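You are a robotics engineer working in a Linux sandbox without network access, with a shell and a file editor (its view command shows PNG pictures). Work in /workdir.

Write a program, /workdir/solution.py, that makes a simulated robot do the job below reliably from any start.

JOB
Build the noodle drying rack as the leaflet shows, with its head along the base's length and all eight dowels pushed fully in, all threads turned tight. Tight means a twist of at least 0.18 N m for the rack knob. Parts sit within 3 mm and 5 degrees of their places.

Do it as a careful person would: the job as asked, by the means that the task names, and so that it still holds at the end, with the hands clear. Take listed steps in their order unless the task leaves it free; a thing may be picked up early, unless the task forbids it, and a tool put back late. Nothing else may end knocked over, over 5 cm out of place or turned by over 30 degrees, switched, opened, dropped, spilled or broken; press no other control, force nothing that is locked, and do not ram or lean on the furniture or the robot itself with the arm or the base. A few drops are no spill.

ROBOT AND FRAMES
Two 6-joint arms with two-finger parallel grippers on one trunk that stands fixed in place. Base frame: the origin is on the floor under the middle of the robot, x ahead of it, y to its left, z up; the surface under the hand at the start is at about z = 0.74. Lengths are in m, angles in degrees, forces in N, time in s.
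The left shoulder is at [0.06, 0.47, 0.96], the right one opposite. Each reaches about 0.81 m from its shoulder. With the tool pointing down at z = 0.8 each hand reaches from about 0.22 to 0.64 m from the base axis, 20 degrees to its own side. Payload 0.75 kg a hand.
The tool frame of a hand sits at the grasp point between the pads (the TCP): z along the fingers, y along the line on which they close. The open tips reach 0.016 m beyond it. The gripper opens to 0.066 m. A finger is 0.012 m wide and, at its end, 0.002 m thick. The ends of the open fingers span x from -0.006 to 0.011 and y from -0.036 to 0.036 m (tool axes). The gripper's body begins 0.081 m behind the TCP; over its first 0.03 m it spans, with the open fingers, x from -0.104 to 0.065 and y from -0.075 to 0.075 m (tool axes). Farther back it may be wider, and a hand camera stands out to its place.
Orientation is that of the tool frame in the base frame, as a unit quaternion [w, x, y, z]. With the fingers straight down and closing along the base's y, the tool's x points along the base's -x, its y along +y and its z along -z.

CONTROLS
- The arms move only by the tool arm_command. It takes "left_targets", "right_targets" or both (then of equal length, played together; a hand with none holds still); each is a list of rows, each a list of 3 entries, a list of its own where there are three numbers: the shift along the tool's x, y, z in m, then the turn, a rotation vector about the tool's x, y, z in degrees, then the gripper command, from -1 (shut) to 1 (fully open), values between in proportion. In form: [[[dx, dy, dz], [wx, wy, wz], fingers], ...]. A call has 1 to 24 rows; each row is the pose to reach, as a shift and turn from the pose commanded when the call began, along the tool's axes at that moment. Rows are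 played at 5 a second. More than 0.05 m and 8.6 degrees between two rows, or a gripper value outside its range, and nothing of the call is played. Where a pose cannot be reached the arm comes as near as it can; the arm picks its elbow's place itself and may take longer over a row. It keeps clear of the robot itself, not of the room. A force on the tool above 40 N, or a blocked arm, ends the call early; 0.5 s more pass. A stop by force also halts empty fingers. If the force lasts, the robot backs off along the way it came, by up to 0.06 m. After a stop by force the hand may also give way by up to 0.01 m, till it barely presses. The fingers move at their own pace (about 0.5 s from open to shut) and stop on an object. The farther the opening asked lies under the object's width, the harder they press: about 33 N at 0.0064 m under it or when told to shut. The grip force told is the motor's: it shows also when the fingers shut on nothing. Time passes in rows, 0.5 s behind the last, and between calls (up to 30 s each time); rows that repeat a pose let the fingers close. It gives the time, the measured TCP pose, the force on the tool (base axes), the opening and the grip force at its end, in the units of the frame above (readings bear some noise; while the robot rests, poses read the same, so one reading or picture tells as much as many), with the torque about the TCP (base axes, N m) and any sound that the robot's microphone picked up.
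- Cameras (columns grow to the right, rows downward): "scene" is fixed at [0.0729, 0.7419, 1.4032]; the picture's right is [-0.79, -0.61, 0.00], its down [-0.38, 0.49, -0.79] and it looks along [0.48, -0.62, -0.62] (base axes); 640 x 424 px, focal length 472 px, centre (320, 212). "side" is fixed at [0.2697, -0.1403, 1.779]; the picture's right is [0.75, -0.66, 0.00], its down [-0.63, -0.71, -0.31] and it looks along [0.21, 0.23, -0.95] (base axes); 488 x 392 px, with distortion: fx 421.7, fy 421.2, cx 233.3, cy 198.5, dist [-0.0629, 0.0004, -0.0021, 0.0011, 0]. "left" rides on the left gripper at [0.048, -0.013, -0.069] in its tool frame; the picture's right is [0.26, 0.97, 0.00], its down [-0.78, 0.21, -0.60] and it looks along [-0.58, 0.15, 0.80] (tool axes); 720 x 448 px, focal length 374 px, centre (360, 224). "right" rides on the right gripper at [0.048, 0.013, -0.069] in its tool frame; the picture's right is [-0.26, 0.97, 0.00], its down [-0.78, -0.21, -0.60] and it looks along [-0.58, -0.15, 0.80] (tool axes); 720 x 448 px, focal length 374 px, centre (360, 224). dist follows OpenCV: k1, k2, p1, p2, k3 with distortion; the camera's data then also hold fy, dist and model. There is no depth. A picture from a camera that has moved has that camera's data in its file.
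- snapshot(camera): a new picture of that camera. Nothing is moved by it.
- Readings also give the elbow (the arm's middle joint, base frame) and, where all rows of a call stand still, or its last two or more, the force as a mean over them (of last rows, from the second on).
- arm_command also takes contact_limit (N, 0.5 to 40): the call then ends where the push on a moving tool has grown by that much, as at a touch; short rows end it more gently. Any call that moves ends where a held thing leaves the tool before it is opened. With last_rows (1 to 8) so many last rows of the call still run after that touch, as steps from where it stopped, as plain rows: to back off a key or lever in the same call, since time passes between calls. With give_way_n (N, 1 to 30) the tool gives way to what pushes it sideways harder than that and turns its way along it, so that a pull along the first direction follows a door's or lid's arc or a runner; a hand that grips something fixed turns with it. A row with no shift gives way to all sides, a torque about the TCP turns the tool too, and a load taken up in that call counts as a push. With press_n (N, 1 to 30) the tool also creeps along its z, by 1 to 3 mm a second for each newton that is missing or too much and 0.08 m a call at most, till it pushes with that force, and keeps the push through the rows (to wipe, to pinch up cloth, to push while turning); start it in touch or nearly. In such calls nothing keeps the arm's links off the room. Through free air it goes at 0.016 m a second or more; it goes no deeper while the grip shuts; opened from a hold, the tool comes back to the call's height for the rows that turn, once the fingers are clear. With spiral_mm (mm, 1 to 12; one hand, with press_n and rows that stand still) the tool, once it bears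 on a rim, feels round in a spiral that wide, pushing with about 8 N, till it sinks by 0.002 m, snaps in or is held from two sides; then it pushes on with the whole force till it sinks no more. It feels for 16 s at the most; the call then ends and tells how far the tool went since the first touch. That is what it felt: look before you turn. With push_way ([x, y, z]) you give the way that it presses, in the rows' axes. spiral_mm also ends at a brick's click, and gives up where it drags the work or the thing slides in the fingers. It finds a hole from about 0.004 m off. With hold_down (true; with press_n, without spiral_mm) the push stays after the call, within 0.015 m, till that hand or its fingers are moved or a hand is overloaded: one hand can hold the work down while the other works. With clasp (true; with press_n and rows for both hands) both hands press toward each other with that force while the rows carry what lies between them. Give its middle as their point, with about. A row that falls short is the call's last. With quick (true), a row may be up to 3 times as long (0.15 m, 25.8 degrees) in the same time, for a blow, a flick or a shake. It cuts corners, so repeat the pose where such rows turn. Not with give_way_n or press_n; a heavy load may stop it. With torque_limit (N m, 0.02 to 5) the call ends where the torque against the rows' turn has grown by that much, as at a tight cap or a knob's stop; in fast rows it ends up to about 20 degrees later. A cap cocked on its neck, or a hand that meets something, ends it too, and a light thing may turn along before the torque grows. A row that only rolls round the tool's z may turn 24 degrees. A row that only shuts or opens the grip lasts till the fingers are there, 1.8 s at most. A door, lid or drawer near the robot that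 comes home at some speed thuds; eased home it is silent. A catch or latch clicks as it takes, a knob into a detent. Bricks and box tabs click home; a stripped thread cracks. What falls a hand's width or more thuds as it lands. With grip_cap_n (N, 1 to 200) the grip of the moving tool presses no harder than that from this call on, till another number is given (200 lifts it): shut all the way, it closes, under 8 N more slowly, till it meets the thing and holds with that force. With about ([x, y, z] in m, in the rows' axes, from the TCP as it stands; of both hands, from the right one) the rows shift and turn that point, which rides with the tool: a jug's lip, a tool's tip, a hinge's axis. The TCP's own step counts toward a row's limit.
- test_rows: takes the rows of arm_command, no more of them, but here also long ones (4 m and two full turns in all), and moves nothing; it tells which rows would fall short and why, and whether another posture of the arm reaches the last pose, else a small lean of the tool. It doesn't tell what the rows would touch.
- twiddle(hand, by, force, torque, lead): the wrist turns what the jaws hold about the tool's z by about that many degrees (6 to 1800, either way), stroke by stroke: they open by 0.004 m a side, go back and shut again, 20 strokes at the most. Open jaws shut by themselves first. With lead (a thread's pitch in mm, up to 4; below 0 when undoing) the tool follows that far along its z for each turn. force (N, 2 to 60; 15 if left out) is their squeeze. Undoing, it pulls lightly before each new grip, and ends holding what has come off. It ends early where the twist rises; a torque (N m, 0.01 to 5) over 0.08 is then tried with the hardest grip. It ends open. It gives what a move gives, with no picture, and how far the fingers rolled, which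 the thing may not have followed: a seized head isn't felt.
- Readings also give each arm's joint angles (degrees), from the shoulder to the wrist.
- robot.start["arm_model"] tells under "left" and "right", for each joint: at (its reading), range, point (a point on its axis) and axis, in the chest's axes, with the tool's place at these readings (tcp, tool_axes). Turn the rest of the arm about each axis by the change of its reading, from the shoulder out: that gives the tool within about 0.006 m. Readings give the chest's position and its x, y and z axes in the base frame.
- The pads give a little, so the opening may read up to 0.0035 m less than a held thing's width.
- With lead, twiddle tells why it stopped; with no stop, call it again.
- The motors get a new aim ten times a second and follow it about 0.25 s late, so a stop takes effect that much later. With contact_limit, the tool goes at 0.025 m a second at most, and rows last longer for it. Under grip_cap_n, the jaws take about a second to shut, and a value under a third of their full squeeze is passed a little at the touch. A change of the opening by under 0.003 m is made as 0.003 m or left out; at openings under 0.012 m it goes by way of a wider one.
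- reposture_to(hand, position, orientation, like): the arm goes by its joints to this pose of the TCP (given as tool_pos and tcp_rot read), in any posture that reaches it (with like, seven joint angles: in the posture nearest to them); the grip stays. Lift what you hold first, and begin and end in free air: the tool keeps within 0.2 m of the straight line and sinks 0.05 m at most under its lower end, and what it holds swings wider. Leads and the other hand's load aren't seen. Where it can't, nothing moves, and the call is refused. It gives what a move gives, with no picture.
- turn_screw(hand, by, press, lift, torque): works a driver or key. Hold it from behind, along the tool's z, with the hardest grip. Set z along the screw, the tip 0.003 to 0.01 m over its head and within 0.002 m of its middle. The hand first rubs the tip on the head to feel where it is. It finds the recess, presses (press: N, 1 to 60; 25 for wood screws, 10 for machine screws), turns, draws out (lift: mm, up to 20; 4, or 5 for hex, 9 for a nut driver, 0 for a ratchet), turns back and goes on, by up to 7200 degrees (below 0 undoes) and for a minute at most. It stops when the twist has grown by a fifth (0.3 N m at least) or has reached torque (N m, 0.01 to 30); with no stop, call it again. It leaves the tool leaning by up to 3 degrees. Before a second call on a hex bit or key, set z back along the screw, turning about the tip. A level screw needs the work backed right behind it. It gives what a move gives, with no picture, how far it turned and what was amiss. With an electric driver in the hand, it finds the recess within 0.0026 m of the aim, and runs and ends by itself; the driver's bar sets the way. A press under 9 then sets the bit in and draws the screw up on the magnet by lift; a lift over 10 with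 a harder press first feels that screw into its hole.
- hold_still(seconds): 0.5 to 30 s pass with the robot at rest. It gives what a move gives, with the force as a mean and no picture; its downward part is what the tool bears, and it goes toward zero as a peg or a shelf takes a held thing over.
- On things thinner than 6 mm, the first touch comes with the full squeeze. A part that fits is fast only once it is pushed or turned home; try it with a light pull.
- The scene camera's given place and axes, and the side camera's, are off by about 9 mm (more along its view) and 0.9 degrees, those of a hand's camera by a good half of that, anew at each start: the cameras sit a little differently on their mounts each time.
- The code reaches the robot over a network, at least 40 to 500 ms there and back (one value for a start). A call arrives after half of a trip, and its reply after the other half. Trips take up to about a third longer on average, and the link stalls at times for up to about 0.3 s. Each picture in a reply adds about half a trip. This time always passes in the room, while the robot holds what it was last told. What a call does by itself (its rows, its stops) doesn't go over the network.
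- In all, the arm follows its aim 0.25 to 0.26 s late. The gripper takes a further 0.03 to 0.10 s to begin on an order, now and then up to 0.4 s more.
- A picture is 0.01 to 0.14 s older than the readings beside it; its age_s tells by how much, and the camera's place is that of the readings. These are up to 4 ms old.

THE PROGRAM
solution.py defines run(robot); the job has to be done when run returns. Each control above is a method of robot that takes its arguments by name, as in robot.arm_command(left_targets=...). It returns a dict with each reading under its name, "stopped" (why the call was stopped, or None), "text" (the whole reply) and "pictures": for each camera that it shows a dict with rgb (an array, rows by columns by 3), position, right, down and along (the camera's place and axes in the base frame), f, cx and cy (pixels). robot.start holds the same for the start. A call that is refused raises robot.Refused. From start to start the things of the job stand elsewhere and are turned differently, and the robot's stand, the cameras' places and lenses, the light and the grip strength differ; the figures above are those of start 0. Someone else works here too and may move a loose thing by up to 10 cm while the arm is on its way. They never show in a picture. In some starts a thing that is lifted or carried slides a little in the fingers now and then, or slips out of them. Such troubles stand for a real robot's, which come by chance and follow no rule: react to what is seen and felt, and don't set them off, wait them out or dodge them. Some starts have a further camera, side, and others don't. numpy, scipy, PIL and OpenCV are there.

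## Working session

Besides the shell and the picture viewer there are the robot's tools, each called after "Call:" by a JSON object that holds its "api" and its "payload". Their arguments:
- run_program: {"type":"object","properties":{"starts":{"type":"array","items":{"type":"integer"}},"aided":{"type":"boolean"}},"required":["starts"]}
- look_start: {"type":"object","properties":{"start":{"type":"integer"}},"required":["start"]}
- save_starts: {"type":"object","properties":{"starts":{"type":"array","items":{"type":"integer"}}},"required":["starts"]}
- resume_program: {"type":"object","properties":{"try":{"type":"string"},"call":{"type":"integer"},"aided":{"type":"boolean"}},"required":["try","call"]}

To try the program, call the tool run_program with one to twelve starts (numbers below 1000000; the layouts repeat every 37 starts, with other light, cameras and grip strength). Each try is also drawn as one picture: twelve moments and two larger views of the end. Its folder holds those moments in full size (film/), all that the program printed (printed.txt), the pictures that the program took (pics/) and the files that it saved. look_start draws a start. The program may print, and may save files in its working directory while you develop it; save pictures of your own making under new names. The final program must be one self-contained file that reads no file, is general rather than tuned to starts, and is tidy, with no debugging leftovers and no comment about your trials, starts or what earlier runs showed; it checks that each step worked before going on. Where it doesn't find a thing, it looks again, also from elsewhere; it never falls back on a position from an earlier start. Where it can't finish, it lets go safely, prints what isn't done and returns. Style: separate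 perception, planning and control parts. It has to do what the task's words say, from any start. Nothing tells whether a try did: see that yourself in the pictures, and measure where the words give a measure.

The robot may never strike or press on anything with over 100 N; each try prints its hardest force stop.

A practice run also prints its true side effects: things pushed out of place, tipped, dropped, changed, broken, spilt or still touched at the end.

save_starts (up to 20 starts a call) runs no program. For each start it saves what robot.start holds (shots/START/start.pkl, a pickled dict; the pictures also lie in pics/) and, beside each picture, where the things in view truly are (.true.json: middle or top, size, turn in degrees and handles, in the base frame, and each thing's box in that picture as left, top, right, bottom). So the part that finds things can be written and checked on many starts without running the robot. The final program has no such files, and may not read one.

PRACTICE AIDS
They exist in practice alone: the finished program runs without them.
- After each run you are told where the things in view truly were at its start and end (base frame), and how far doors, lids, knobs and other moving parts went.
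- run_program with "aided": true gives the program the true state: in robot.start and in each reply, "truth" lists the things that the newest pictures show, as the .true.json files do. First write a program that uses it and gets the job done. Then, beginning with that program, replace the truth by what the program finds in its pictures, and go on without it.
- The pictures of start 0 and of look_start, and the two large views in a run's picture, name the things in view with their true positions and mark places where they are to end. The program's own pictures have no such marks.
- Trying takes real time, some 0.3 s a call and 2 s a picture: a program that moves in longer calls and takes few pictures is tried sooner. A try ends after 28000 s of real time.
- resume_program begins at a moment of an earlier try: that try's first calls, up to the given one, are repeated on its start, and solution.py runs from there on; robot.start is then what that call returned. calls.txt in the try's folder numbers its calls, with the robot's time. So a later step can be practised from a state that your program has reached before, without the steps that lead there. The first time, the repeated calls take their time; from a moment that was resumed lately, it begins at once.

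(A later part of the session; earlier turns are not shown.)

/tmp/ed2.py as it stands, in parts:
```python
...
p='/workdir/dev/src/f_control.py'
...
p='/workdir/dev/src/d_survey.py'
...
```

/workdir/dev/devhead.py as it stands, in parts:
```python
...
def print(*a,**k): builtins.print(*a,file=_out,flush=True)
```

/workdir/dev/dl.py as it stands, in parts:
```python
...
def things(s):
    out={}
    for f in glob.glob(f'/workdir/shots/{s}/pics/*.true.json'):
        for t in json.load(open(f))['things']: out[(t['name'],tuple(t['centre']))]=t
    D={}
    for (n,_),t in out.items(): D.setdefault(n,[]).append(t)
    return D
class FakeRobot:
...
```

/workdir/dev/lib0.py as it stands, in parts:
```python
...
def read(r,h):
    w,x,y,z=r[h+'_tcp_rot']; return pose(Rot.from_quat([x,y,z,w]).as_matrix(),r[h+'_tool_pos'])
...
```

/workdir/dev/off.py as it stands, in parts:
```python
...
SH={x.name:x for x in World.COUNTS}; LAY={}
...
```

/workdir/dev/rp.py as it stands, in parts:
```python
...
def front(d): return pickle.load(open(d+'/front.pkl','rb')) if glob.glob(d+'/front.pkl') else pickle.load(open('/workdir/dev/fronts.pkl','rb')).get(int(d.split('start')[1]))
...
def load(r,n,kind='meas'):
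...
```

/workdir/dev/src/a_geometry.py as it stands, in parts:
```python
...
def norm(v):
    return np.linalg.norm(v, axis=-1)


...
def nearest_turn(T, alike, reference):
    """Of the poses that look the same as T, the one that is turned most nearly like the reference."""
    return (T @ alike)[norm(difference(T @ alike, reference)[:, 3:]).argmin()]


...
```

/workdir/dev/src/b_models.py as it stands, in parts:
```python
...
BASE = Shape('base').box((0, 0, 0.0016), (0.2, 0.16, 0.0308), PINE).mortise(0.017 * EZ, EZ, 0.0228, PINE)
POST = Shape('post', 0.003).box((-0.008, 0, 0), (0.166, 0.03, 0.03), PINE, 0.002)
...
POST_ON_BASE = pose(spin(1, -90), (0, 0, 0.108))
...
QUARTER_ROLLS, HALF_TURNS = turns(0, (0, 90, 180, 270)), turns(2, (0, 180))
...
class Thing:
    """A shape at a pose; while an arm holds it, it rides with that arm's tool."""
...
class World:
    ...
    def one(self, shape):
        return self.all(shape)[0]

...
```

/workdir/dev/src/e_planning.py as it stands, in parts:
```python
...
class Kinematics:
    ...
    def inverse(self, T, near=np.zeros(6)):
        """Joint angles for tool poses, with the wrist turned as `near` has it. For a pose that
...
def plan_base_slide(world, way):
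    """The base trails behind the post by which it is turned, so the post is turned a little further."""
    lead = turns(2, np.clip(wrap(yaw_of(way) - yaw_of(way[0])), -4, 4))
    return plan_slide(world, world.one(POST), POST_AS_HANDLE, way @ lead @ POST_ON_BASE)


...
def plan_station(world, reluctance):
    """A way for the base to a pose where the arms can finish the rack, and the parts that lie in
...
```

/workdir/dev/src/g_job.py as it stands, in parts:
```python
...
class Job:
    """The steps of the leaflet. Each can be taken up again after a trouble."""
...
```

View /workdir/runs/050_start87/film.png

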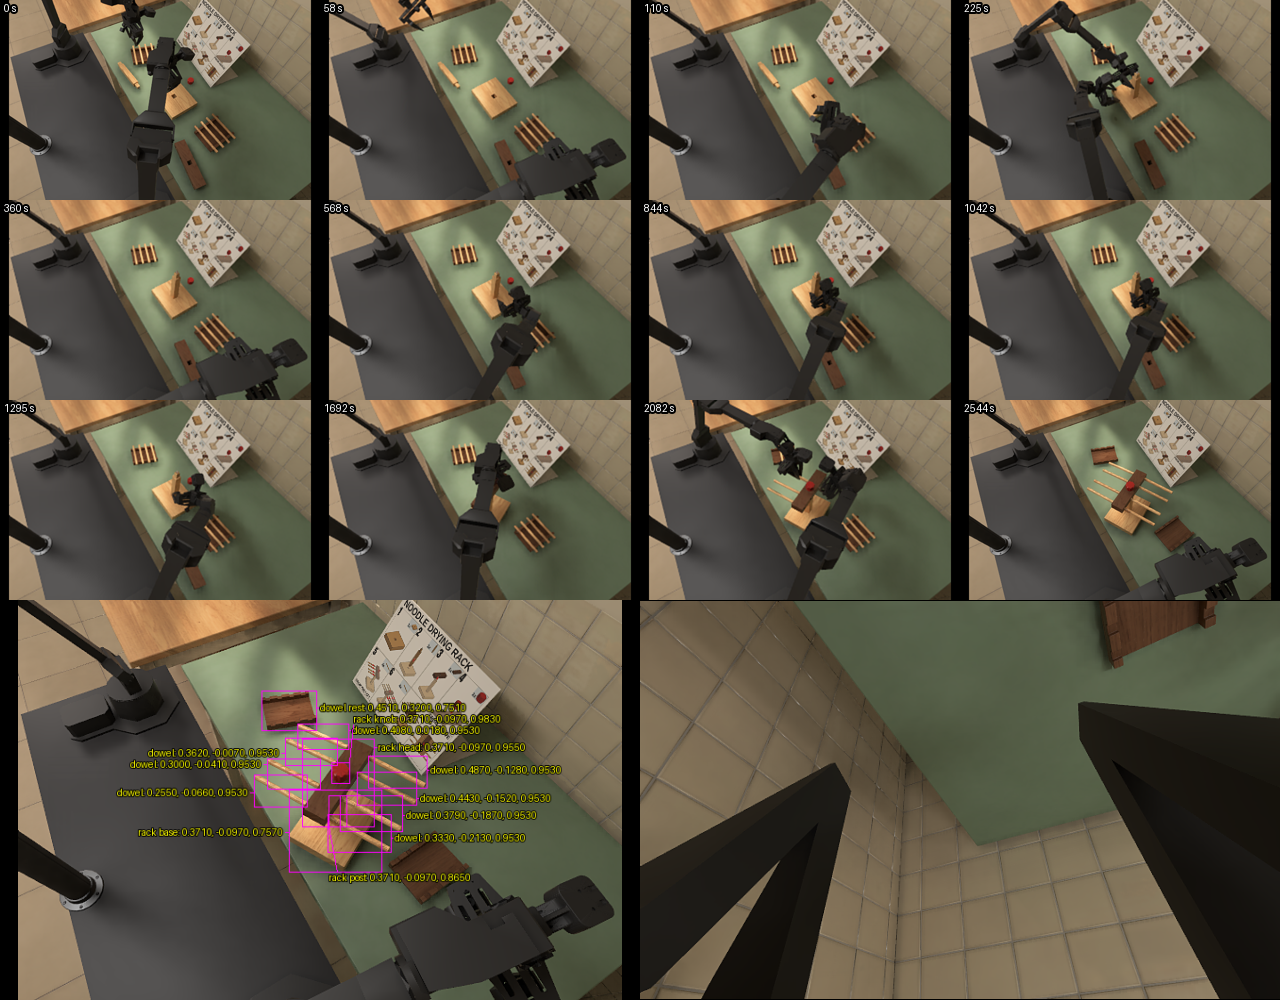

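```bash
cd /workdir/dev; cat > chk.py <<'EOF'
"""Checks true end states copied from a run_program reply: name, base, post, head, 8 dowels, knob."""
import sys, numpy as np
for line in open(sys.argv[1]):
    name, *rest = line.split('|')
    v = [np.array(r.split(), float) for r in rest]
    base, post, head, *dowels, knob = v
    a = np.radians(head[3]); x = np.array([np.cos(a), np.sin(a)]); y = np.array([-x[1], x[0]])
    D = np.array([d[:2] - head[:2] for d in dowels]) * 1000
    w = lambda t, p: (t + p / 2) % p - p / 2
    depth, along = np.abs(D @ x), np.abs(D @ y)
    print(name, 'head-base yaw %+.0f' % w(head[3] - base[3], 180), 'off %.0f mm' % (1000 * max(np.linalg.norm(p[:2] - base[:2]) for p in (post, head, knob))),
          'z', post[2], head[2], knob[2], set(d[2] for d in dowels), 'depth %.1f..%.1f' % (depth.min(), depth.max()),
          'along err %.1f' % np.abs(np.where(along > 60, along - 88, along - 36)).max(), 'dowel yaw %.0f' % max(abs(w(d[3] - head[3], 180)) for d in dowels), 'n', len(dowels))
EOF
cat > end050.txt <<'EOF'
76|.352 -.068 .757 102|.352 -.068 .865 -77|.352 -.068 .955 -76|.247 -.008 .953 -77|.367 .021 .953 -76|.298 .005 .953 -77|.416 .033 .953 -75|.286 -.169 .953 -76|.337 -.157 .953 -76|.405 -.14 .953 -77|.457 -.128 .953 -76|.352 -.068 .983 0
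77|.36 -.083 .757 -68|.361 -.083 .865 -67|.361 -.083 .955 113|.296 -.02 .953 -67|.248 -.04 .953 -68|.408 .028 .953 -66|.361 .008 .953 -67|.312 -.193 .953 -67|.425 -.146 .953 -69|.473 -.126 .953 -68|.359 -.173 .953 -67|.361 -.083 .983 0
78|.359 -.036 .757 81|.36 -.036 .865 -9|.359 -.036 .955 -99|.459 .031 .953 81|.287 .06 .953 80|.407 .04 .953 82|.339 .051 .953 79|.259 -.104 .953 -99|.31 -.112 .953 -99|.381 -.124 .953 -99|.432 -.133 .953 -100|.36 -.036 .983 0
79|.41 -.137 .757 -64|.41 -.137 .865 -64|.41 -.137 .955 -65|.406 -.047 .953 116|.34 -.078 .953 -63|.295 -.099 .953 115|.453 -.024 .953 116|.366 -.25 .953 -65|.413 -.227 .953 -65|.478 -.197 .953 -65|.526 -.174 .953 -64|.41 -.137 .983 0
80|.349 -.037 .757 83|.349 -.037 .865 -6|.349 -.037 .955 -96|.445 .036 .953 -95|.272 .055 .953 -97|.323 .05 .953 -96|.394 .041 .953 -96|.252 -.11 .953 -97|.304 -.116 .953 -97|.376 -.124 .953 -96|.426 -.13 .953 -97|.349 -.037 .983 0
81|.363 -.1 .757 -66|.363 -.1 .865 -156|.363 -.1 .955 113|.25 -.057 .953 -68|.297 -.038 .953 -67|.365 -.009 .953 -69|.41 .011 .953 -66|.362 -.191 .953 -67|.314 -.211 .953 -67|.429 -.162 .953 -67|.477 -.142 .953 -67|.363 -.1 .983 0
82|.349 -.052 .757 84|.349 -.052 .865 -6|.349 -.052 .955 -96|.323 .034 .953 -97|.391 .027 .953 -94|.444 .021 .953 -95|.27 .039 .953 84|.428 -.144 .953 -96|.377 -.139 .953 -96|.254 -.126 .953 -95|.305 -.131 .953 -96|.349 -.052 .983 0
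83|.378 -.05 .757 -86|.378 -.05 .865 5|.378 -.05 .955 -86|.46 .038 .953 -86|.409 .035 .953 -87|.338 .03 .953 -88|.286 .027 .953 -87|.296 -.139 .953 -86|.347 -.136 .953 -86|.419 -.131 .953 -86|.47 -.128 .953 -87|.378 -.05 .983 0
84|.383 -.073 .757 89|.383 -.073 .865 -1|.383 -.073 .955 -91|.298 .012 .953 -92|.422 .01 .953 -92|.472 .009 .953 -91|.349 .011 .953 -92|.47 -.157 .953 89|.418 -.156 .953 89|.346 -.155 .953 90|.294 -.154 .953 89|.383 -.073 .983 0
85|.393 -.117 .757 113|.393 -.117 .865 -158|.393 -.117 .955 112|.442 -.007 .953 -67|.394 -.027 .953 -67|.281 -.073 .953 -69|.328 -.054 .953 -68|.344 -.227 .953 -67|.393 -.207 .953 -67|.459 -.18 .953 -67|.506 -.161 .953 -68|.393 -.117 .983 0
86|.364 -.03 .757 -90|.364 -.03 .865 -89|.364 -.03 .955 91|.275 .051 .953 -89|.451 .055 .953 -89|.397 .054 .953 -88|.328 .052 .953 -90|.279 -.115 .953 -88|.453 -.111 .953 -89|.401 -.113 .953 -90|.331 -.114 .953 -88|.364 -.03 .983 0
87|.371 -.097 .757 119|.371 -.097 .865 -151|.371 -.097 .955 119|.362 -.007 .953 -61|.408 .018 .953 -61|.3 -.041 .953 -62|.255 -.066 .953 -63|.333 -.213 .953 -61|.379 -.187 .953 -61|.443 -.152 .953 -61|.487 -.128 .953 -62|.371 -.097 .983 0
EOF
python chk.py end050.txt; cat b.sh e3.py devhead* 2>/dev/null; cat cfg.txt; ls -d ../runs/*start13 ../runs/*start50
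```

```text
76 head-base yaw +2 off 0 mm z 0.865 0.955 0.983 {np.float64(0.953)} depth 82.0..83.9 along err 2.0 dowel yaw 1 n 8
77 head-base yaw +1 off 1 mm z 0.865 0.955 0.983 {np.float64(0.953)} depth 82.1..83.8 along err 1.7 dowel yaw 2 n 8
78 head-base yaw +0 off 1 mm z 0.865 0.955 0.983 {np.float64(0.953)} depth 81.8..84.4 along err 2.6 dowel yaw 2 n 8
79 head-base yaw -1 off 0 mm z 0.865 0.955 0.983 {np.float64(0.953)} depth 82.6..84.2 along err 2.5 dowel yaw 2 n 8
80 head-base yaw +1 off 0 mm z 0.865 0.955 0.983 {np.float64(0.953)} depth 82.3..84.4 along err 1.8 dowel yaw 1 n 8
81 head-base yaw -1 off 0 mm z 0.865 0.955 0.983 {np.float64(0.953)} depth 82.9..83.8 along err 1.4 dowel yaw 2 n 8
82 head-base yaw +0 off 0 mm z 0.865 0.955 0.983 {np.float64(0.953)} depth 82.2..83.6 along err 2.5 dowel yaw 2 n 8
83 head-base yaw +0 off 0 mm z 0.865 0.955 0.983 {np.float64(0.953)} depth 82.1..84.2 along err 1.7 dowel yaw 2 n 8
84 head-base yaw +0 off 0 mm z 0.865 0.955 0.983 {np.float64(0.953)} depth 82.4..83.7 along err 1.5 dowel yaw 1 n 8
85 head-base yaw -1 off 0 mm z 0.865 0.955 0.983 {np.float64(0.953)} depth 82.8..83.6 along err 2.3 dowel yaw 1 n 8
86 head-base yaw +1 off 0 mm z 0.865 0.955 0.983 {np.float64(0.953)} depth 82.5..83.6 along err 1.5 dowel yaw 1 n 8
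87 head-base yaw +0 off 0 mm z 0.865 0.955 0.983 {np.float64(0.953)} depth 82.6..83.4 along err 1.6 dowel yaw 2 n 8
cd /workdir/dev; cat src/*.py devhead.py $1 > ../solution.py
import os,sys,time,traceback
CFG=eval(open('/workdir/dev/cfg.txt').read())
SH={x.name:x for x in World.COUNTS}; TN={'base':'rack base','post':'rack post','head':'rack head','knob':'rack knob'}
CALL0=[0]; MEAS=[]
def n(): return CALL0[0]+len(LOG)
def wstate(W):
    pickle.dump(W.front,open('front.pkl','wb'))
    return [(t.name,t.T,t.local,t.holder and t.holder.side,t in W.fitted and 1+W.fitted.index(t),t in W.lost) for t in W.things]
def tr(thing):
    r=LOG[-1][2].get('truth',[]) if LOG else []
    for _,_,r in LOG[::-1][:6]:
        c=[x for x in r.get('truth',[]) if x['name']==TN.get(thing.name,thing.name)]
        if c:
            x=min(c,key=lambda x:norm(np.array(x['centre'])-thing.T[:3,3]))
            if norm(np.array(x['centre'])-thing.T[:3,3])<.025: return np.array(x['centre'])
_view=Camera.view
def view(self):
    v=_view(self); v.n=n(); v.tag=f'{n():04d}_{self.arm.side}'
    pickle.dump((cv2.imencode('.png',np.clip(v.rgb,0,255).astype(np.uint8))[1],v.f,v.centre,v.motors,self.arm.gap(),self.arm.side),open(f'view_{v.n}.pkl','wb')); return v
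Camera.view=view
_measure=measure
def measure(world,views,things,hands=()):
    B=_measure(world,views,things,hands)
    pickle.dump((wstate(world),[(v.n,v.T) for v in views],[world.things.index(t) for t in things],[T for _,T in hands],{a.side:(a.offsets,a.mount,a.gap(),a.tool()) for a in world.arms}),open(f'meas_{n()}.pkl','wb'))
    out=[]
    for t,b in list(zip(things,B))[:2]:
        d=difference(b.T,t.T); out.append(f'{t.name} {b.matched}/{b.shown}x{sum(b.crosswise)}/{len(b.crosswise)} d={(d[:3]*1000).round(1)} {norm(d[3:]):.1f}deg')
    if len(things)==2 and tr(things[0]) is not None and tr(things[1]) is not None: out.append(f'relerr {(1000*(B[1].T[:3,3]-B[0].T[:3,3]-tr(things[1])+tr(things[0]))).round(1)}')
    print(f'   [{n()}] measure',*out); return B
_command=command
def command(aims,**o):
    try: _command(aims,**o)
    except Trouble as e: print(f'   [{n()}] STOP',e); raise
RND=np.random.default_rng(int(time.time()*1000)%100000+os.getpid()); DROP={}; DROPPED=[]
_command2=command
def command(aims,**o):
    arm=next(iter(aims))
    if DROP.get(arm) is not None and arm.opening==0 and arm.gap()<0.014:
        k=DROP[arm]
        if k<len(aims[arm])-3:
            DROP[arm]=None; A=aims[arm][:k+2]; rows=arm.rows(A)
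            for r in rows[k:]: r[2]=-0.3
            arm.link.call('arm_command',**{arm.side+'_targets':rows}); arm.aim=A[-1]; arm.send([arm.aim]*3); arm.anchor()
            r=arm.link.call('snapshot',camera='scene')
            print(f'   [{n()}] DROP at',arm.tool()[:3,3],[(x['centre'],x['yaw'],x['tilt']) for x in r.get('truth',[]) if x['name']=='dowel' and x['centre'][2]<.9])
            raise Stopped('dropped on purpose')
        DROP[arm]=k-max(len(aims[arm])-4,1)
    _command2(aims,**o)
_close=Job.close_on
def close_on(self,g):
    _close(self,g)
    if g.thing.shape is DOWEL and g.thing not in DROPPED and RND.random()<CFG.get('drop',0):
        DROPPED.append(g.thing); DROP[g.arm]=int(RND.integers(3,9) if RND.random()<.6 else RND.integers(9,16))
Job.close_on=close_on
_present=Job.watch
def watch(self,*a,**k):
    DROP.clear(); return _present(self,*a,**k)
Job.watch=watch
def wrapm(cls,name,fmt):
    f=getattr(cls,name)
    def g(*a,**k):
        n0=n(); r=f(*a,**k); print(f'   [{n0}-{n()}] {name}',fmt(r,*a)); return r
    setattr(cls,name,g)
wrapm(Job,'take',lambda r,j,g:f'{g.thing.name} {g.arm.side} cost {g.cost:.1f} gap {g.arm.gap()}')
wrapm(Job,'advance',lambda r,j,p,s,short,*k:f'want {short*1000:.0f} got {np.array(s.offset(p.T))*1000}')
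wrapm(Job,'inspect',lambda r,*a:r and np.array(r)*1000)
wrapm(Job,'set_aside',lambda r,j,t,*a:f'{t.name} {t.T[:3,3]}')
wrapm(Job,'slide',lambda r,j,t,g,w:f'{t.name} {g.arm.side} {w[-1,:2,3]} turn {wrap(yaw_of(w[-1]@g.turn@g.hold)-yaw_of(w[0]@g.turn@g.hold)):.0f} want {yaw_of(w[-1]@(inv(POST_ON_BASE) if t.shape is BASE else np.eye(4))):.0f} -> {t.T[:2,3]} {yaw_of(t.T):.0f}')
wrapm(Job,'present',lambda r,j,p,s,l:np.array(s.offset(p.T))*1000)
wrapm(Job,'check_dowel',lambda r,j,a,s:f'{r} {s.offset(s.part.T)[0]*1000:.1f}')
_fm=find_missing
def find_missing(world,views):
    pickle.dump((wstate(world),[(v.n,v.T) for v in views],[],[],{a.side:(a.offsets,a.mount,a.gap(),a.tool()) for a in world.arms}),open(f'find_{n()}.pkl','wb'))
    lost=list(world.lost); _fm(world,views); print(f'   [{n()}] find_missing: still',{s.name:world.missing(s) for s in world.COUNTS if world.missing(s)},[(t.name[:5],*t.T[:3,3].round(3).tolist(),round(float(yaw_of(t.T)))) for t in lost if t not in world.lost])
_drag=drag
def drag(arm,tools):
    _drag(arm,tools); r=arm.link.call('snapshot',camera='scene'); print('   drag end',arm.short_of(tools[-1])*1000,[(x['name'],x['centre'],x['yaw'],x['tilt']) for x in r.get('truth',[]) if x['name'] in('rack base','rack post')])
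_wig=wiggle
def wiggle(arm,r):
    z=arm.tool()[2,3]; _wig(arm,r); print(f'      wiggle {r} sank {1000*(z-arm.tool()[2,3]):.1f}')
_press=press_between
def press_between(a,b,way,*k):
    global command
    seq=[]; worst=np.zeros(3); c=command; T=[a.tool(),b.tool()]; R=np.array([way,np.cross(EZ,way),EZ])
    def cc(aims,**o):
        c(aims,**o)
        D=[R@difference(x.tool(),t)[:3]*1000 for x,t in zip((a,b),T)]; L=sys._getframe(1).f_locals; seq.append(f"{L['force']:.0f}:{D[0][0]-D[1][0]:.1f}"); worst[:]=np.maximum(worst,[norm(D[0][1:]),norm(D[1][1:]),abs(D[1][0])])
    command=cc
    try: res=_press(a,b,way,*k)
    finally: command=c
    print(f'   [{n()}] press {k[0]*1000:.1f} |',*seq,'| drift',worst.round(1)); return res
_roll=Arm.roll
def roll(self,angle,*k,**o):
    try: _roll(self,angle,*k,**o)
    finally:
        if angle not in(-150,0) and abs(self.rolled()-140)>1: print(f'      roll {angle:.1f} at {self.rolled():.1f} gap {self.gap()} twist {self.twist():.2f}')
Arm.roll=roll
_gbj=Arm.go_by_joints
def gbj(self,aim):
    q0=self.motors(); t=self.link.readings['t']
    try: _gbj(self,aim)
    except Trouble as e: print('   JUMP refused',e); raise
    if np.abs(q0-aim).max()>4: print(f'   [{n()}] jump',q0.round(0),aim.round(0),'off',(self.motors()-aim).round(1),round(self.link.readings['t']-t,1))
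Arm.go_by_joints=gbj
_cal=calibrate
def calibrate(arms,S):
    r=_cal(arms,S); print('   calibrate',len(S),np.percentile(r,[50,90,100])); return r
def run(robot):
    first=0
    if CFG.get('resume') and robot.start['t']>0:
        st0,first,CALL0[0],arms,ws=pickle.load(open(CFG['resume'],'rb')); now=robot.start; robot.start={**now,**st0}
    else: st0={k:robot.start[k] for k in('arm_model','chest position')}
    J=Job(robot); W=J.world; A={a.side:a for a in J.arms}
    if first:
        for a,x in zip(J.arms,arms): a.offsets,a.mount,a.aim,a.trim,a.opening,J.cameras[a].casts,J.overviews[a]=x
        for name,T,local,h,fitted,lost in ws:
            t=Thing(SH[name],local); t.holder=A.get(h); W.things.append(t); W.fitted+=[t]*(fitted>0); t.k=fitted; W.lost+=[t]*lost
        W.fitted.sort(key=lambda t:t.k); d=os.path.dirname(CFG['resume'])
        W.front=pickle.load(open(d+'/front.pkl','rb')) if os.path.exists(d+'/front.pkl') else pickle.load(open('/workdir/dev/fronts.pkl','rb'))[int(d.split('start')[1])]
    if first>7:
        global plan_dowels,dowel_seat
        _ds=dowel_seat
        def dowel_seat(head,*a):
            x=_ds(head,*a)
            if head is W.one(HEAD): x.part=next((t for t in W.fitted if norm(t.T[:3,3]-x.place()[:3,3])<.02),None)
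            return x
        _pd=plan_dowels; h=W.one(HEAD); side='left' if (inv(h.T)@[t for t in W.fitted if t.shape is DOWEL][0].T)[1,3]>0 else 'right'
        plan_dowels=lambda w,seats:(side not in seats[0].sides,None) if len(seats)==8 else _pd(w,seats)
    steps=J.steps; t0=time.time()
    def logged():
        for i,(name,step) in enumerate(steps()):
            if i<first: continue
            pickle.dump((st0,i,n(),[(a.offsets,a.mount,a.aim,a.trim,a.opening,J.cameras[a].casts,J.overviews[a]) for a in J.arms],wstate(W)),open(f'state_{i}.pkl','wb'))
            if i>CFG.get('last',99): return
            print(f'== {i} {name} call {n()} t={J.arms[0].link.readings["t"]} real {time.time()-t0:.0f}')
            yield name,step
    J.steps=logged
    try: J.run()
    except Exception: print(traceback.format_exc()); say('CRASH')
    pickle.dump((st0,LOG),open('log.pkl','wb'))
    say(f'calls {n()} real {time.time()-t0:.0f}',*[l.strip()[:90]+' |' for l in open('out.txt') if l[0] not in ' ='][-8:])
# ---- development only
import pickle
np.set_printoptions(precision=2,suppress=True,linewidth=200)
LOG=[]
_call=Link.call
def _logged(self,name,**a):
    r=_call(self,name,**a)
    LOG.append((name,a,{k:v for k,v in r.items() if k!='pictures'}))
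    odd=[l for l in r.get('text','').split('\n') if any(w in l.lower() for w in('sound','thud','crack','click','heard','slid','left the'))]
    if odd: print('   TEXT',len(LOG),odd)
    return r
Link.call=_logged
def truth(link,name):
    for _,_,r in LOG[::-1]+[(0,0,link.robot.start)]:
        if 'truth' in r:
            t=[x for x in r['truth'] if x['name']==name]
            if t: return t
def brief(r):
    keep=[l for l in r['text'].split('\n') if not any(l.startswith(k) for k in('t:','left_','right_','chest','left joints','right joints','truth'))]
    return f"t={r.get('t')} stopped={r['stopped']} "+' | '.join(keep)[:400]
import builtins
_out=open('out.txt','w')
def say(*a): builtins.print(*a)
def print(*a,**k): builtins.print(*a,file=_out,flush=True)
dict()
../runs/032_start13
../runs/043_start50
../runs/044_start50
../runs/045_start50
```

```bash
cd /workdir; awk '$2>300 && $2<480' runs/050_start87/calls.txt | awk '{printf "%s:%s:%s ", $1,$2,substr($4,1,4)}'; echo; ls runs/050_start87/pics | sed -n 60,110p | tr '\n' ' '; cat dev/off.py
```

```text
114:300.5:arm_ 115:304.6:arm_ 116:304.7:snap 117:307.7:arm_ 118:310.1:arm_ 119:311.4:arm_ 120:312.6:arm_ 121:314.0:arm_ 122:316.5:arm_ 123:321.9:arm_ 124:323.1:arm_ 125:327.1:arm_ 126:327.2:snap 127:329.9:arm_ 128:329.9:snap 129:340.4:arm_ 130:342.4:arm_ 131:342.4:snap 132:345.3:arm_ 133:347.6:arm_ 134:349.0:arm_ 135:350.2:arm_ 136:351.6:arm_ 137:354.1:arm_ 138:359.6:arm_ 139:360.8:arm_ 140:364.4:arm_ 141:364.5:snap 142:368.6:arm_ 143:368.6:snap 144:378.8:arm_ 145:380.1:arm_ 146:380.2:snap 147:383.2:arm_ 148:385.5:arm_ 149:387.1:arm_ 150:388.7:arm_ 151:390.1:arm_ 152:391.2:arm_ 153:392.6:arm_ 154:395.1:arm_ 155:400.5:arm_ 156:401.6:arm_ 157:405.5:arm_ 158:405.6:snap 159:411.2:arm_ 160:411.2:snap 161:421.6:arm_ 162:427.0:arm_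 163:429.4:arm_ 164:429.4:snap 165:432.2:arm_ 166:434.8:arm_ 167:436.4:arm_ 168:438.0:arm_ 169:439.4:arm_ 170:440.5:arm_ 171:441.9:arm_ 172:444.3:arm_ 173:449.7:arm_ 174:450.8:arm_ 175:456.3:arm_ 176:457.2:arm_ 177:457.3:snap 178:462.9:arm_ 179:465.6:arm_ 180:465.7:snap 181:475.8:arm_ 182:478.2:arm_ 183:478.3:snap 
097_right.png 1000_left.json 1000_left.png 1003_left.json 1003_left.png 1025_right.json 1025_right.png 1027_right.json 1027_right.png 1030_right.json 1030_right.png 1033_right.json 1033_right.png 1037_right.json 1037_right.png 103_right.json 103_right.png 1041_left.json 1041_left.png 1045_left.json 1045_left.png 1069_right.json 1069_right.png 1071_right.json 1071_right.png 1073_right.json 1073_right.png 1075_right.json 1075_right.png 1079_right.json 1079_right.png 1082_left.json 1082_left.png 1084_left.json 1084_left.png 108_right.json 108_right.png 1104_right.json 1104_right.png 1106_right.json 1106_right.png 1110_right.json 1110_right.png 1114_right.json 1114_right.png 1118_right.json 1118_right.png 1121_left.json 1121_left.png 1123_left.json 1123_left.png # offline run of the planner: perfect arms, true places
exec(open("/workdir/dev/dl.py").read())
import traceback
class Sim(Arm):
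    def anchor(s): s.aim=s.q
    def motors(s): return s.q
    def go_by_joints(s,q): s.q=s.aim=q
    def gap(s): return s.g
    def aim_for(s,q,*a): return q
    def grips(s,w): s.g=w; return True
    def send(s,aims,**o):
        N[0]+=1; N[1]+=len(s.spaced(aims)); s.q=s.aim=aims[-1]
        if s.opening: s.g=s.opening
def offline(s):
    global search,Arm,measure,stand_out,press_between,screw_down,screw_tight,wiggle,N
    st=start(s); R=FakeRobot(st); Arm=Sim; J=Job(R); W=J.world; N=[0,0]; log=[]
    for a in J.arms: a.q=np.array(st[a.side+'_joint angles'])[Kinematics.USED]; a.g=FULL_GAP; a.anchor(); J.cameras[a].view=lambda a=a:Thing(KNOB,a.tool())
    W.things=LAY[s]=[Thing(SH[n],T) for n,T in LAYOUTS[s]]
    W.fitted.append(W.one(BASE)); W.front=FRONTS.get(s,level(.25,0,TABLE_Z,0))
    if SEED:
        rnd=np.random.default_rng([SEED,s]); t=W.one([HEAD,HEAD,POST,KNOB,BASE][rnd.integers(5)])
        for _ in range(200):
            T=nudged(t.T,np.r_[rnd.uniform(.04,.1)*spin(2,rnd.uniform(0,360))[:,0],0,0,rnd.uniform(-40,40)])
            if gaps(t.shape,T[None],[x for x in W.things if x is not t]).min()>.003 and W.overhang(t.shape,T)<0: break
        t.T=T; log.append(f'[{t.name} {T[0,3]:.2f} {T[1,3]:.2f} {yaw_of(T):.0f}]')
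    def measure(world,views,things,hands=()):
        B=[Body(t.shape,t.T,np.eye(6)) for t in things]
        for b in B: b.matched=b.shown=50
        return B
    press_between=lambda a,b,way,travel,most:a.glide(shifted(a.tool(),way*travel)) or True; stand_out=lambda *a:0; wiggle=lambda *a:0
    rnd2=np.random.default_rng([SEED,s,1]); search=lambda v,sh,T,*a:nudged(T,rnd2.normal(size=6)*(.012,.012,0,0,0,5)*(SEED>0))
    screw_down=screw_tight=lambda *a:0
    J.survey=J.park_all; ins=J.inspect
    J.inspect=lambda seat,part,v:(-THREAD_TRAVEL,0) if part in W.fitted else ins(seat,part,v)
    sa,sl,tk=J.set_aside,J.slide,J.take
    J.set_aside=lambda t,*a:(log.append('aside:'+t.name),sa(t,*a))
    J.slide=lambda t,g,w:(sl(t,g,w),log.append(f'slide{t.name[0]}{g.arm.side[0].upper()}({w[-1,0,3]:.2f},{w[-1,1,3]:.2f},{wrap(yaw_of(t.T),180):.0f})'))
    J.take=lambda g:(log.append(f'{g.thing.name[0]}{g.arm.side[0].upper()}{g.cost:.0f}'),tk(g))
    t0=time.time()
    try:
        for k,(name,step) in enumerate(J.steps()):
            if k<=int(os.environ.get('LAST',99)): step()
    except Trouble as e:
        log.append(f'FAIL {name}: {e}')
        if len(sys.argv)==2:
            tb=sys.exc_info()[2]; ex=[]
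            while tb:
                f=tb.tb_frame; print(f.f_code.co_name,tb.tb_lineno,end=' > '); tb=tb.tb_next
                if f.f_code.co_name=='plan_route': L=f.f_locals; ex=[(L['arm'],L['goal'])]; print(L['start'],L['goal'],L['ends'])
            plot(W,ex)
    print(s,*log,N,f'{time.time()-t0:.0f}s',flush=True)
    return J
import os; SEED=int(os.environ.get('SEED',0)); FRONTS=pickle.load(open('/workdir/dev/fronts.pkl','rb'))
SH={x.name:x for x in World.COUNTS}; LAY={}
LAYOUTS=pickle.load(open('/workdir/dev/layouts.pkl','rb'))
if __name__=='__main__':
    for s in (map(int,sys.argv[1:]) if sys.argv[1:] else range(37)): offline(s)
```

```bash
cd /workdir/dev; echo "dict(last=3)" > cfg.txt; sh b.sh e3.py; grep -h "slide" ../runs/04[345]_start50/out.txt ../runs/032_start13/out.txt | cut -c1-200; echo; for r in 048 049; do for d in ../runs/${r}_start*; do echo -n "$(basename $d):$(grep -c '\] slide base' $d/out.txt) "; done; done
```

```text
   [89-120] slide base right [ 0.38 -0.1 ] -> [ 0.39 -0.09] -145
   [120-143] slide base right [ 0.37 -0.08] -> [ 0.37 -0.08] 29
   [92-124] slide base right [ 0.38 -0.1 ] -> [ 0.39 -0.09] -145
   [124-152] slide base right [ 0.37 -0.08] -> [ 0.37 -0.08] 29
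   [91-128] slide base right [ 0.38 -0.11] turn -66 want -153 -> [ 0.39 -0.1 ] -149
   [80-104] slide right [ 0.4  -0.11] -162 -> [ 0.41 -0.11] -153

048_start52:3 048_start53:1 048_start54:2 048_start55:1 048_start56:1 048_start57:1 048_start58:1 048_start59:1 048_start60:1 048_start61:1 048_start62:1 048_start63:1 049_start64:1 049_start65:2 049_start66:1 049_start67:2 049_start68:1 049_start69:1 049_start70:2 049_start71:1 049_start72:1 049_start73:2 049_start74:2 049_start75:1 
```

Call:
{"api": "run_program", "payload": {"starts": [87,13], "aided": true}}

```text
start 87: the program ran to its end; ended at 1338 s after 525 calls; force stops 0; side effects: none; picture: runs/051_start87/film.png
truly, at the start (base frame, m): rack base middle [0.442, -0.042, 0.757], turned -177.0 degrees; rack post middle [0.298, 0.216, 0.755], turned 96.0 degrees; rack head middle [0.318, -0.368, 0.755], turned 172.0 degrees; dowel middle [0.396, 0.337, 0.764], turned -108.0 degrees; dowel middle [0.432, 0.326, 0.764], turned -108.0 degrees; dowel middle [0.469, 0.314, 0.764], turned -108.0 degrees; dowel middle [0.505, 0.302, 0.764], turned -108.0 degrees; dowel middle [0.449, -0.314, 0.764], turned -85.0 degrees; dowel middle [0.489, -0.311, 0.764], turned -85.0 degrees; dowel middle [0.527, -0.307, 0.764], turned -85.0 degrees; dowel middle [0.564, -0.304, 0.764], turned -85.0 degrees; rack knob middle [0.587, 0.009, 0.753], turned 81.0 degrees; dowel rest middle [0.45, 0.32, 0.751], turned -108.0 degrees; dowel rest middle [0.507, -0.309, 0.751], turned -85.0 degrees
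truly, at the end (base frame, m): rack base middle [0.369, -0.101, 0.757], turned 118.0 degrees; rack post middle [0.369, -0.101, 0.865], turned -153.0 degrees; rack head middle [0.318, -0.368, 0.755], turned 172.0 degrees; dowel middle [0.396, 0.337, 0.764], turned -108.0 degrees; dowel middle [0.432, 0.326, 0.764], turned -108.0 degrees; dowel middle [0.469, 0.314, 0.764], turned -108.0 degrees; dowel middle [0.505, 0.302, 0.764], turned -108.0 degrees; dowel middle [0.449, -0.314, 0.764], turned -85.0 degrees; dowel middle [0.489, -0.311, 0.764], turned -85.0 degrees; dowel middle [0.527, -0.307, 0.764], turned -85.0 degrees; dowel middle [0.564, -0.304, 0.764], turned -85.0 degrees; rack knob middle [0.587, 0.009, 0.753], turned 81.0 degrees; dowel rest middle [0.45, 0.32, 0.751], turned -108.0 degrees
calls 525 real 896 the base within reach: the base does not get to its place | the base within reach: the base does not get to its place | the base within reach: the base does not get to its place | the base within reach: the base does not get to its place | The rack is built. |

start 13: the program ran to its end; ended at 2041 s after 844 calls; force stops 0; side effects: none; picture: runs/051_start13/film.png
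truly, at the start (base frame, m): rack base middle [0.442, -0.042, 0.757], turned -177.0 degrees; rack post middle [0.298, 0.216, 0.755], turned 96.0 degrees; rack head middle [0.318, -0.368, 0.755], turned 172.0 degrees; dowel middle [0.396, 0.337, 0.764], turned -108.0 degrees; dowel middle [0.432, 0.326, 0.764], turned -108.0 degrees; dowel middle [0.469, 0.314, 0.764], turned -108.0 degrees; dowel middle [0.505, 0.302, 0.764], turned -108.0 degrees; dowel middle [0.449, -0.314, 0.764], turned -85.0 degrees; dowel middle [0.489, -0.311, 0.764], turned -85.0 degrees; dowel middle [0.527, -0.307, 0.764], turned -85.0 degrees; dowel middle [0.564, -0.304, 0.764], turned -85.0 degrees; rack knob middle [0.587, 0.009, 0.753], turned 81.0 degrees; dowel rest middle [0.45, 0.32, 0.751], turned -108.0 degrees
truly, at the end (base frame, m): rack base middle [0.442, -0.041, 0.757], turned -177.0 degrees; rack post middle [0.442, -0.042, 0.865], turned -87.0 degrees; rack head middle [0.318, -0.368, 0.755], turned 172.0 degrees; dowel middle [0.396, 0.337, 0.764], turned -108.0 degrees; dowel middle [0.432, 0.326, 0.764], turned -108.0 degrees; dowel middle [0.469, 0.314, 0.764], turned -108.0 degrees; dowel middle [0.505, 0.302, 0.764], turned -108.0 degrees; dowel middle [0.449, -0.314, 0.764], turned -85.0 degrees; dowel middle [0.489, -0.311, 0.764], turned -85.0 degrees; dowel middle [0.527, -0.307, 0.764], turned -85.0 degrees; dowel middle [0.564, -0.304, 0.764], turned -85.0 degrees; rack knob middle [0.587, 0.009, 0.753], turned 81.0 degrees; dowel rest middle [0.45, 0.32, 0.751], turned -108.0 degrees
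calls 844 real 1331 the base within reach: the base does not get to its place | the base within reach: the base does not get to its place | the base within reach: the base does not get to its place | the base within reach: the base does not get to its place | the base within reach: the base does not get to its place | the base within reach: the base does not get to its place | the base within reach: the base does not get to its place | Not done: the base within reach and all that follows it. |
```

```bash
cd /workdir/dev; cp old/final_050.py ../solution.py; sed -n '/== 3/,$p' ../runs/051_start13/out.txt | head -40 | cut -c1-220; echo; sed -n '/== 3/,$p' ../runs/051_start87/out.txt | grep "slide\|drag\|aside" | cut -c1-220 | (head -8; echo; tail -12)
```

```text
== 3 the base within reach call 93 t=226.1 real 156
   [95] jump [ 17.  19.  98. -32.  -6.  16.] [ 13.  11.  99. -30.   7.  16.] off [ 0.3  2.4 -0.  -2.5 -0.2  2.5] 1.0
   [100] measure post 60/63x6/7 d=[0.7 2.5 0.9] 0.3deg base 59/59x25/25 d=[-0.1  0.9 -0.7] 0.4deg relerr [-0.6 -1.6 -1.6]
   [115] measure base 300/347x126/166 d=[-0.8  0.6  0.6] 0.5deg post 60/74x2/2 d=[-1.4  0.2  0.6] 1.3deg relerr [ 0.1 -0.7 -0. ]
   [93-115] slide base right [ 0.37 -0.11] turn -70 want -157 -> [ 0.44 -0.04] -87
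   [118] measure post 59/64x5/7 d=[0.1 2.2 1.7] 0.2deg base 63/63x26/26 d=[-0.4  0.6 -0.6] 0.3deg relerr [-0.5 -0.7 -2.3]
   [135] measure base 327/364x158/185 d=[-1.8  0.4  1.2] 0.4deg post 195/202x30/31 d=[-1.9  0.6  1.5] 0.8deg relerr [0.5 0.1 0.2]
   [115-135] slide base right [ 0.37 -0.11] turn -70 want -157 -> [ 0.44 -0.04] -87
   [138] measure post 93/104x5/7 d=[0.7 1.6 1.3] 0.5deg base 61/61x26/26 d=[ 0.3  0.6 -0.7] 0.3deg relerr [-0.4 -1.  -2. ]
   [152] measure base 200/206x94/95 d=[-0.9  0.9  0.2] 0.5deg post 101/102x18/18 d=[-1.7  0.6  0.9] 0.5deg relerr [-0.1 -1.3  0.7]
   [135-152] slide base right [ 0.37 -0.11] turn -70 want -157 -> [ 0.44 -0.04] -87
   [155] measure post 93/104x5/7 d=[-0.4  1.5  1.3] 0.5deg base 58/58x25/25 d=[-0.6  0.7 -0.6] 0.3deg relerr [-0.1  0.2 -1.8]
   [167] measure base 210/218x99/102 d=[-0.8  0.4  1.2] 0.5deg post 138/153x15/21 d=[-1.   0.6  1.8] 0.5deg relerr [ 0.5 -0.9  0.6]
   [152-167] slide base right [ 0.37 -0.11] turn -70 want -157 -> [ 0.44 -0.04] -87
   [171] measure post 99/106x5/7 d=[-0.6  1.8  1.3] 0.5deg base 51/51x23/23 d=[-1.2  0.1 -0.3] 0.3deg relerr [-0.6 -0.8 -1.7]
   [185] measure base 246/246x114/114 d=[-0.6  0.1  0.7] 0.2deg post 50/51x25/25 d=[-0.9 -0.1  1.1] 0.4deg relerr [0.  0.  0.4]
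   [167-185] slide base right [ 0.37 -0.11] turn -70 want -157 -> [ 0.44 -0.04] -87
   [188] measure post 95/103x5/7 d=[0.  2.4 1.3] 0.4deg base 56/56x26/26 d=[-0.3 -0.  -0.2] 0.3deg relerr [-0.3 -2.4 -1.5]
   [203] measure base 286/303x148/157 d=[-2.  -2.7  2.6] 0.3deg post 163/194x16/26 d=[-2.3 -1.7  2.2] 0.3deg relerr [ 0.3  0.8 -0.4]
   [185-203] slide base right [ 0.37 -0.11] turn -70 want -157 -> [ 0.44 -0.04] -87
the base within reach: the base does not get to its place
   [205] measure post 58/63x5/7 d=[0.4 2.6 1.5] 0.4deg base 58/58x26/26 d=[-0.1  0.4 -0.2] 0.1deg relerr [-0.5 -2.1 -1.7]
   [224] measure base 246/272x113/137 d=[-0.7 -0.2  1. ] 0.5deg post 152/176x15/23 d=[-0.7 -0.8  1.3] 1.4deg relerr [0.4 0.  0.3]
   [203-224] slide base right [ 0.37 -0.11] turn -70 want -157 -> [ 0.44 -0.04] -88
   [227] measure post 97/104x5/7 d=[-0.1  1.9  1.4] 0.5deg base 59/59x25/25 d=[-0.4  0.8 -0.5] 0.4deg relerr [-0.2 -1.1 -1.9]
   [241] measure base 269/301x120/145 d=[-2.  -0.2  1.4] 0.5deg post 114/130x11/11 d=[-2.9 -0.3  1.9] 0.7deg relerr [0.  0.1 0.5]
   [224-241] slide base right [ 0.37 -0.11] turn -69 want -157 -> [ 0.44 -0.04] -87
   [244] measure post 95/104x5/7 d=[0.5 2.  1.4] 0.5deg base 58/58x25/25 d=[ 0.2  0.2 -0.3] 0.2deg relerr [-0.3 -1.8 -1.7]
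   [258] measure base 271/289x137/150 d=[-1.7 -3.1  3.7] 0.3deg post 152/152x27/27 d=[-1.6 -3.3  3.6] 0.2deg relerr [ 0.2  0.4 -0.1]
   [241-258] slide base right [ 0.37 -0.11] turn -70 want -157 -> [ 0.44 -0.04] -87
   [260] measure post 94/103x5/7 d=[-0.4  1.9  1.4] 0.5deg base 55/55x26/26 d=[-0.7  0.1 -0.2] 0.3deg relerr [-0.3 -1.8 -1.6]
   [274] measure base 306/335x145/167 d=[-1.  -1.8  1.7] 0.3deg post 154/202x6/32 d=[-0.7 -1.9  1.7] 0.1deg relerr [0.4 1.  0. ]
   [258-274] slide base right [ 0.37 -0.11] turn -70 want -157 -> [ 0.44 -0.04] -87
   [276] measure post 96/103x5/7 d=[-0.3  1.5  1.4] 0.5deg base 58/58x26/26 d=[-0.2  0.3 -0.5] 0.3deg relerr [ 0.1 -2.2 -1.9]
   [294] measure base 284/336x102/147 d=[-1.8 -1.5  1.8] 0.7deg post 166/189x15/16 d=[-2.6 -2.1  2. ] 0.4deg relerr [0.1 0.9 0.2]
   [274-294] slide base right [ 0.37 -0.11] turn -70 want -157 -> [ 0.44 -0.04] -87
   [296] measure post 93/100x5/7 d=[0.4 1.  1.6] 0.4deg base 55/55x25/25 d=[-0.1 -0.  -0.1] 0.1deg relerr [-0.5 -2.  -1.6]
   [313] measure base 329/347x172/180 d=[-1.3  0.4  1.2] 0.4deg post 103/103x5/5 d=[1.5 1.6 1.3] 1.1deg relerr [3.6 2.  0.1]
   [294-313] slide base right [ 0.37 -0.11] turn -70 want -157 -> [ 0.44 -0.04] -87
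the base within reach: the base does not get to its place

   [91-113] slide base right [ 0.37 -0.11] turn -70 want -157 -> [ 0.44 -0.04] -87
   [113-128] slide base right [ 0.37 -0.11] turn -70 want -157 -> [ 0.44 -0.04] -87
   [128-146] slide base right [ 0.37 -0.11] turn -70 want -157 -> [ 0.44 -0.04] -87
   [146-161] slide base right [ 0.37 -0.11] turn -70 want -157 -> [ 0.44 -0.04] -87
   [161-180] slide base right [ 0.37 -0.11] turn -70 want -157 -> [ 0.44 -0.04] -87
   [180-198] slide base right [ 0.37 -0.11] turn -70 want -157 -> [ 0.44 -0.04] -87
   [198-213] slide base right [ 0.37 -0.11] turn -70 want -157 -> [ 0.44 -0.04] -87
   [213-227] slide base right [ 0.37 -0.11] turn -70 want -157 -> [ 0.44 -0.04] -87
```

```bash
cd /workdir/dev; cat dl.py | head -60; sed -n '/== 3/,/== 4/p' ../runs/048_start52/out.txt | grep "slide\|drag\|aside" | cut -c1-220
```

```text
import pickle,json,glob,time,sys
for _f in sorted(glob.glob('/workdir/dev/src/*.py')): exec(compile(open(_f).read(),_f,'exec'))
np.set_printoptions(precision=3,suppress=True,linewidth=200)
def start(s): return pickle.load(open(f'/workdir/shots/{s}/start.pkl','rb'))
def things(s):
    out={}
    for f in glob.glob(f'/workdir/shots/{s}/pics/*.true.json'):
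        for t in json.load(open(f))['things']: out[(t['name'],tuple(t['centre']))]=t
    D={}
    for (n,_),t in out.items(): D.setdefault(n,[]).append(t)
    return D
class FakeRobot:
    class Refused(Exception): pass
    def __init__(s,st): s.start=st
def plot(W,extra=(),name='m'):
    S=900; top=np.full((700,1300,3),255,np.uint8); side=np.full((600,1300,3),255,np.uint8)
    def ball(c,r,col):
        cv2.circle(top,(int(650-c[1]*S),int(700-c[0]*S)),max(1,int(r*S)),col,1); cv2.circle(side,(int(650-c[1]*S),int(590-(c[2]-.74)*S)),max(1,int(r*S)),col,1)
    for t in W.things:
        for lo,hi in t.shape.boxes:
            P=apply(t.T,np.where(SIGNS>0,hi,lo))
            for im,Q in((top,np.c_[650-P[:,1]*S,700-P[:,0]*S]),(side,np.c_[650-P[:,1]*S,590-(P[:,2]-.74)*S])): cv2.polylines(im,[cv2.convexHull(Q.astype(np.int32))],True,(0,120,0) if t.shape is not LEAFLET else (200,200,200),1)
    for (a,q),col in zip([(a,a.joints()) for a in W.arms]+list(extra),[(255,0,0),(0,0,255),(0,160,255),(200,0,200)]):
        for c,r in zip(*a.kin.balls(q,hand_balls(a.gap(),a.side))): ball(c,r,col)
    cv2.imwrite(f'/workdir/v/{name}.jpg',cv2.resize(np.vstack([top,side]),None,fx=.7,fy=.7,interpolation=cv2.INTER_AREA))
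   [91-113] set_aside head [ 0.43 -0.36  0.76]
   drag end [-0.29  1.24  0.61] [('rack base', [0.437, -0.096, 0.757], 68.0, 0), ('rack post', [0.436, -0.097, 0.867], -22.0, 1)]
   [113-143] slide base right [ 0.43 -0.1 ] turn 38 want -11 -> [ 0.43 -0.09] -22
   drag end [-1.37  0.55  0.84] [('rack base', [0.434, -0.103, 0.757], 82.0, 0), ('rack post', [0.434, -0.103, 0.865], -6.0, 0)]
   [143-168] slide base right [ 0.43 -0.1 ] turn 24 want 3 -> [ 0.43 -0.1 ] -6
   drag end [ 0.17 -0.02  0.44] [('rack base', [0.435, -0.103, 0.757], 94.0, 0), ('rack post', [0.435, -0.103, 0.865], 5.0, 0)]
   [168-197] slide base left [ 0.43 -0.1 ] turn 19 want 13 -> [ 0.43 -0.1 ] 4
```

```bash
cd /workdir/dev; export OMP_NUM_THREADS=1; cat > t70.py <<'EOF'
exec(open("/workdir/dev/off.py").read().split("if __name__")[0])
d=sys.argv[1]; st0,first,c0,arms,ws=pickle.load(open(d+'/state_3.pkl','rb')); _,LOG=pickle.load(open(d+'/log.pkl','rb'))
R=FakeRobot({**LOG[c0-1][2],**st0}); J=Job(R); W=J.world; A={a.side:a for a in J.arms}
k=c0-1
while 'left_tool_pos' not in LOG[k][2]: k-=1
J.arms[0].link.readings=LOG[k][2]
for a,x in zip(J.arms,arms): a.offsets,a.mount,a.aim,a.trim,a.opening,J.cameras[a].casts,J.overviews[a]=x
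for name,T,local,h,fitted,lost in ws:
    t=Thing(SH[name],local); W.things.append(t); W.fitted+=[t]*(fitted>0); t.k=fitted
W.fitted.sort(key=lambda t:t.k); W.front=pickle.load(open(d+'/front.pkl','rb'))
base=W.one(BASE); base.T=nearest_turn(base.T,HALF_TURNS,np.eye(4)); W.one(POST).T=base.T@POST_ON_BASE
way,itw=plan_station(W,1.5); g,way=plan_base_slide(W,way); arm=g.arm
tools=way@g.turn@g.hold
np.set_printoptions(precision=1)
print(g.cost,arm.side,arm.offsets,arm.kin.limits.T); print(arm.kin.inverse(tools))
for i in range(c0,c0+22):
    r=LOG[i][2]
    if 'right_joint angles' in r: print(i+1,LOG[i][0],r['right_joint angles'],r['right_finger_gap'])
EOF
python t70.py ../runs/051_start13
```

```text
5.460661035307146 right [-0.   0.1 -0.  -0.4  0.8 -0.8] [[-175. -104.   19. -175. -105. -175.]
 [ 175.   70.  150.  175.  126.  175.]]
[[ 32.1  44.7  92.1 -88.4 -51.5  49.6]
 [ 33.9  41.3  99.8 -76.5 -45.7  42.9]
 [ 34.9  39.4 104.  -69.2 -43.4  38.3]
 [ 36.1  37.8 107.8 -61.3 -41.5  33.5]
 [ 37.5  36.3 111.3 -52.8 -40.   28.3]
 [ 39.1  35.  114.5 -43.9 -39.1  23.1]
 [ 40.8  33.9 117.3 -34.7 -38.5  17.8]
 [ 42.8  32.9 119.8 -25.3 -38.4  12.6]
 [ 44.9  32.1 121.9 -15.9 -38.6   7.7]
 [ 47.1  31.4 123.7  -6.6 -39.2   3.1]
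 [ 49.4  30.8 125.2   2.5 -40.   -1.1]
 [ 51.9  30.4 126.3  11.5 -41.   -5. ]
 [ 54.3  30.2 127.   20.1 -42.2  -8.5]
 [ 56.8  30.  127.4  28.6 -43.5 -11.8]
 [ 59.2  30.  127.6  36.7 -44.9 -14.7]
 [ 61.5  30.  127.4  44.6 -46.4 -17.5]
 [ 63.8  30.2 126.9  52.1 -48.  -20. ]]
94 arm_command [74.5, 50.0, 0.0, 73.0, -56.9, 69.2, 118.1] 0.066
95 reposture_to [74.5, 50.0, 0.0, 73.0, -56.9, 69.2, 118.1] 0.066
96 arm_command [74.5, 50.0, 0.0, 73.0, -56.9, 69.2, 118.1] 0.066
97 arm_command [60.3, 28.7, 0.0, 58.8, 27.1, 29.4, -3.2] 0.066
98 arm_command [23.7, 29.1, 0.0, 97.4, 98.4, 55.6, -138.7] 0.066
99 arm_command [23.8, 35.2, 0.0, 102.4, 86.1, 56.3, -130.8] 0.066
101 arm_command [29.2, 41.0, 0.0, 95.7, 89.8, 52.3, -129.3] 0.0561
102 arm_command [29.5, 41.1, 0.0, 95.7, 90.1, 52.2, -129.7] 0.0561
103 arm_command [32.4, 44.4, 0.0, 92.1, 91.8, 50.2, -129.0] 0.0561
104 arm_command [32.4, 44.6, 0.0, 91.6, 91.4, 50.3, -128.9] 0.0561
105 arm_command [32.4, 44.6, 0.0, 91.6, 91.5, 50.3, -129.0] 0.0295
106 arm_command [32.4, 44.6, 0.0, 91.6, 91.2, 50.3, -128.7] 0.0295
107 arm_command [32.5, 44.6, 0.0, 91.5, 90.9, 50.3, -128.4] 0.066
108 arm_command [26.3, 37.7, 0.0, 99.0, 86.7, 54.3, -129.3] 0.066
109 arm_command [-7.8, -25.4, 0.0, 104.9, 0.6, 84.9, 1.0] 0.066
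110 arm_command [-7.8, -25.4, 0.0, 104.9, 0.5, 84.9, 1.3] 0.066
111 arm_command [26.4, 24.2, 0.0, 90.1, 22.0, 60.9, -82.5] 0.066
113 arm_command [59.3, 40.0, 0.0, 40.1, -27.0, 109.9, -16.7] 0.066
114 arm_command [68.4, 52.3, 0.0, 34.9, -29.0, 111.2, -12.2] 0.066
```

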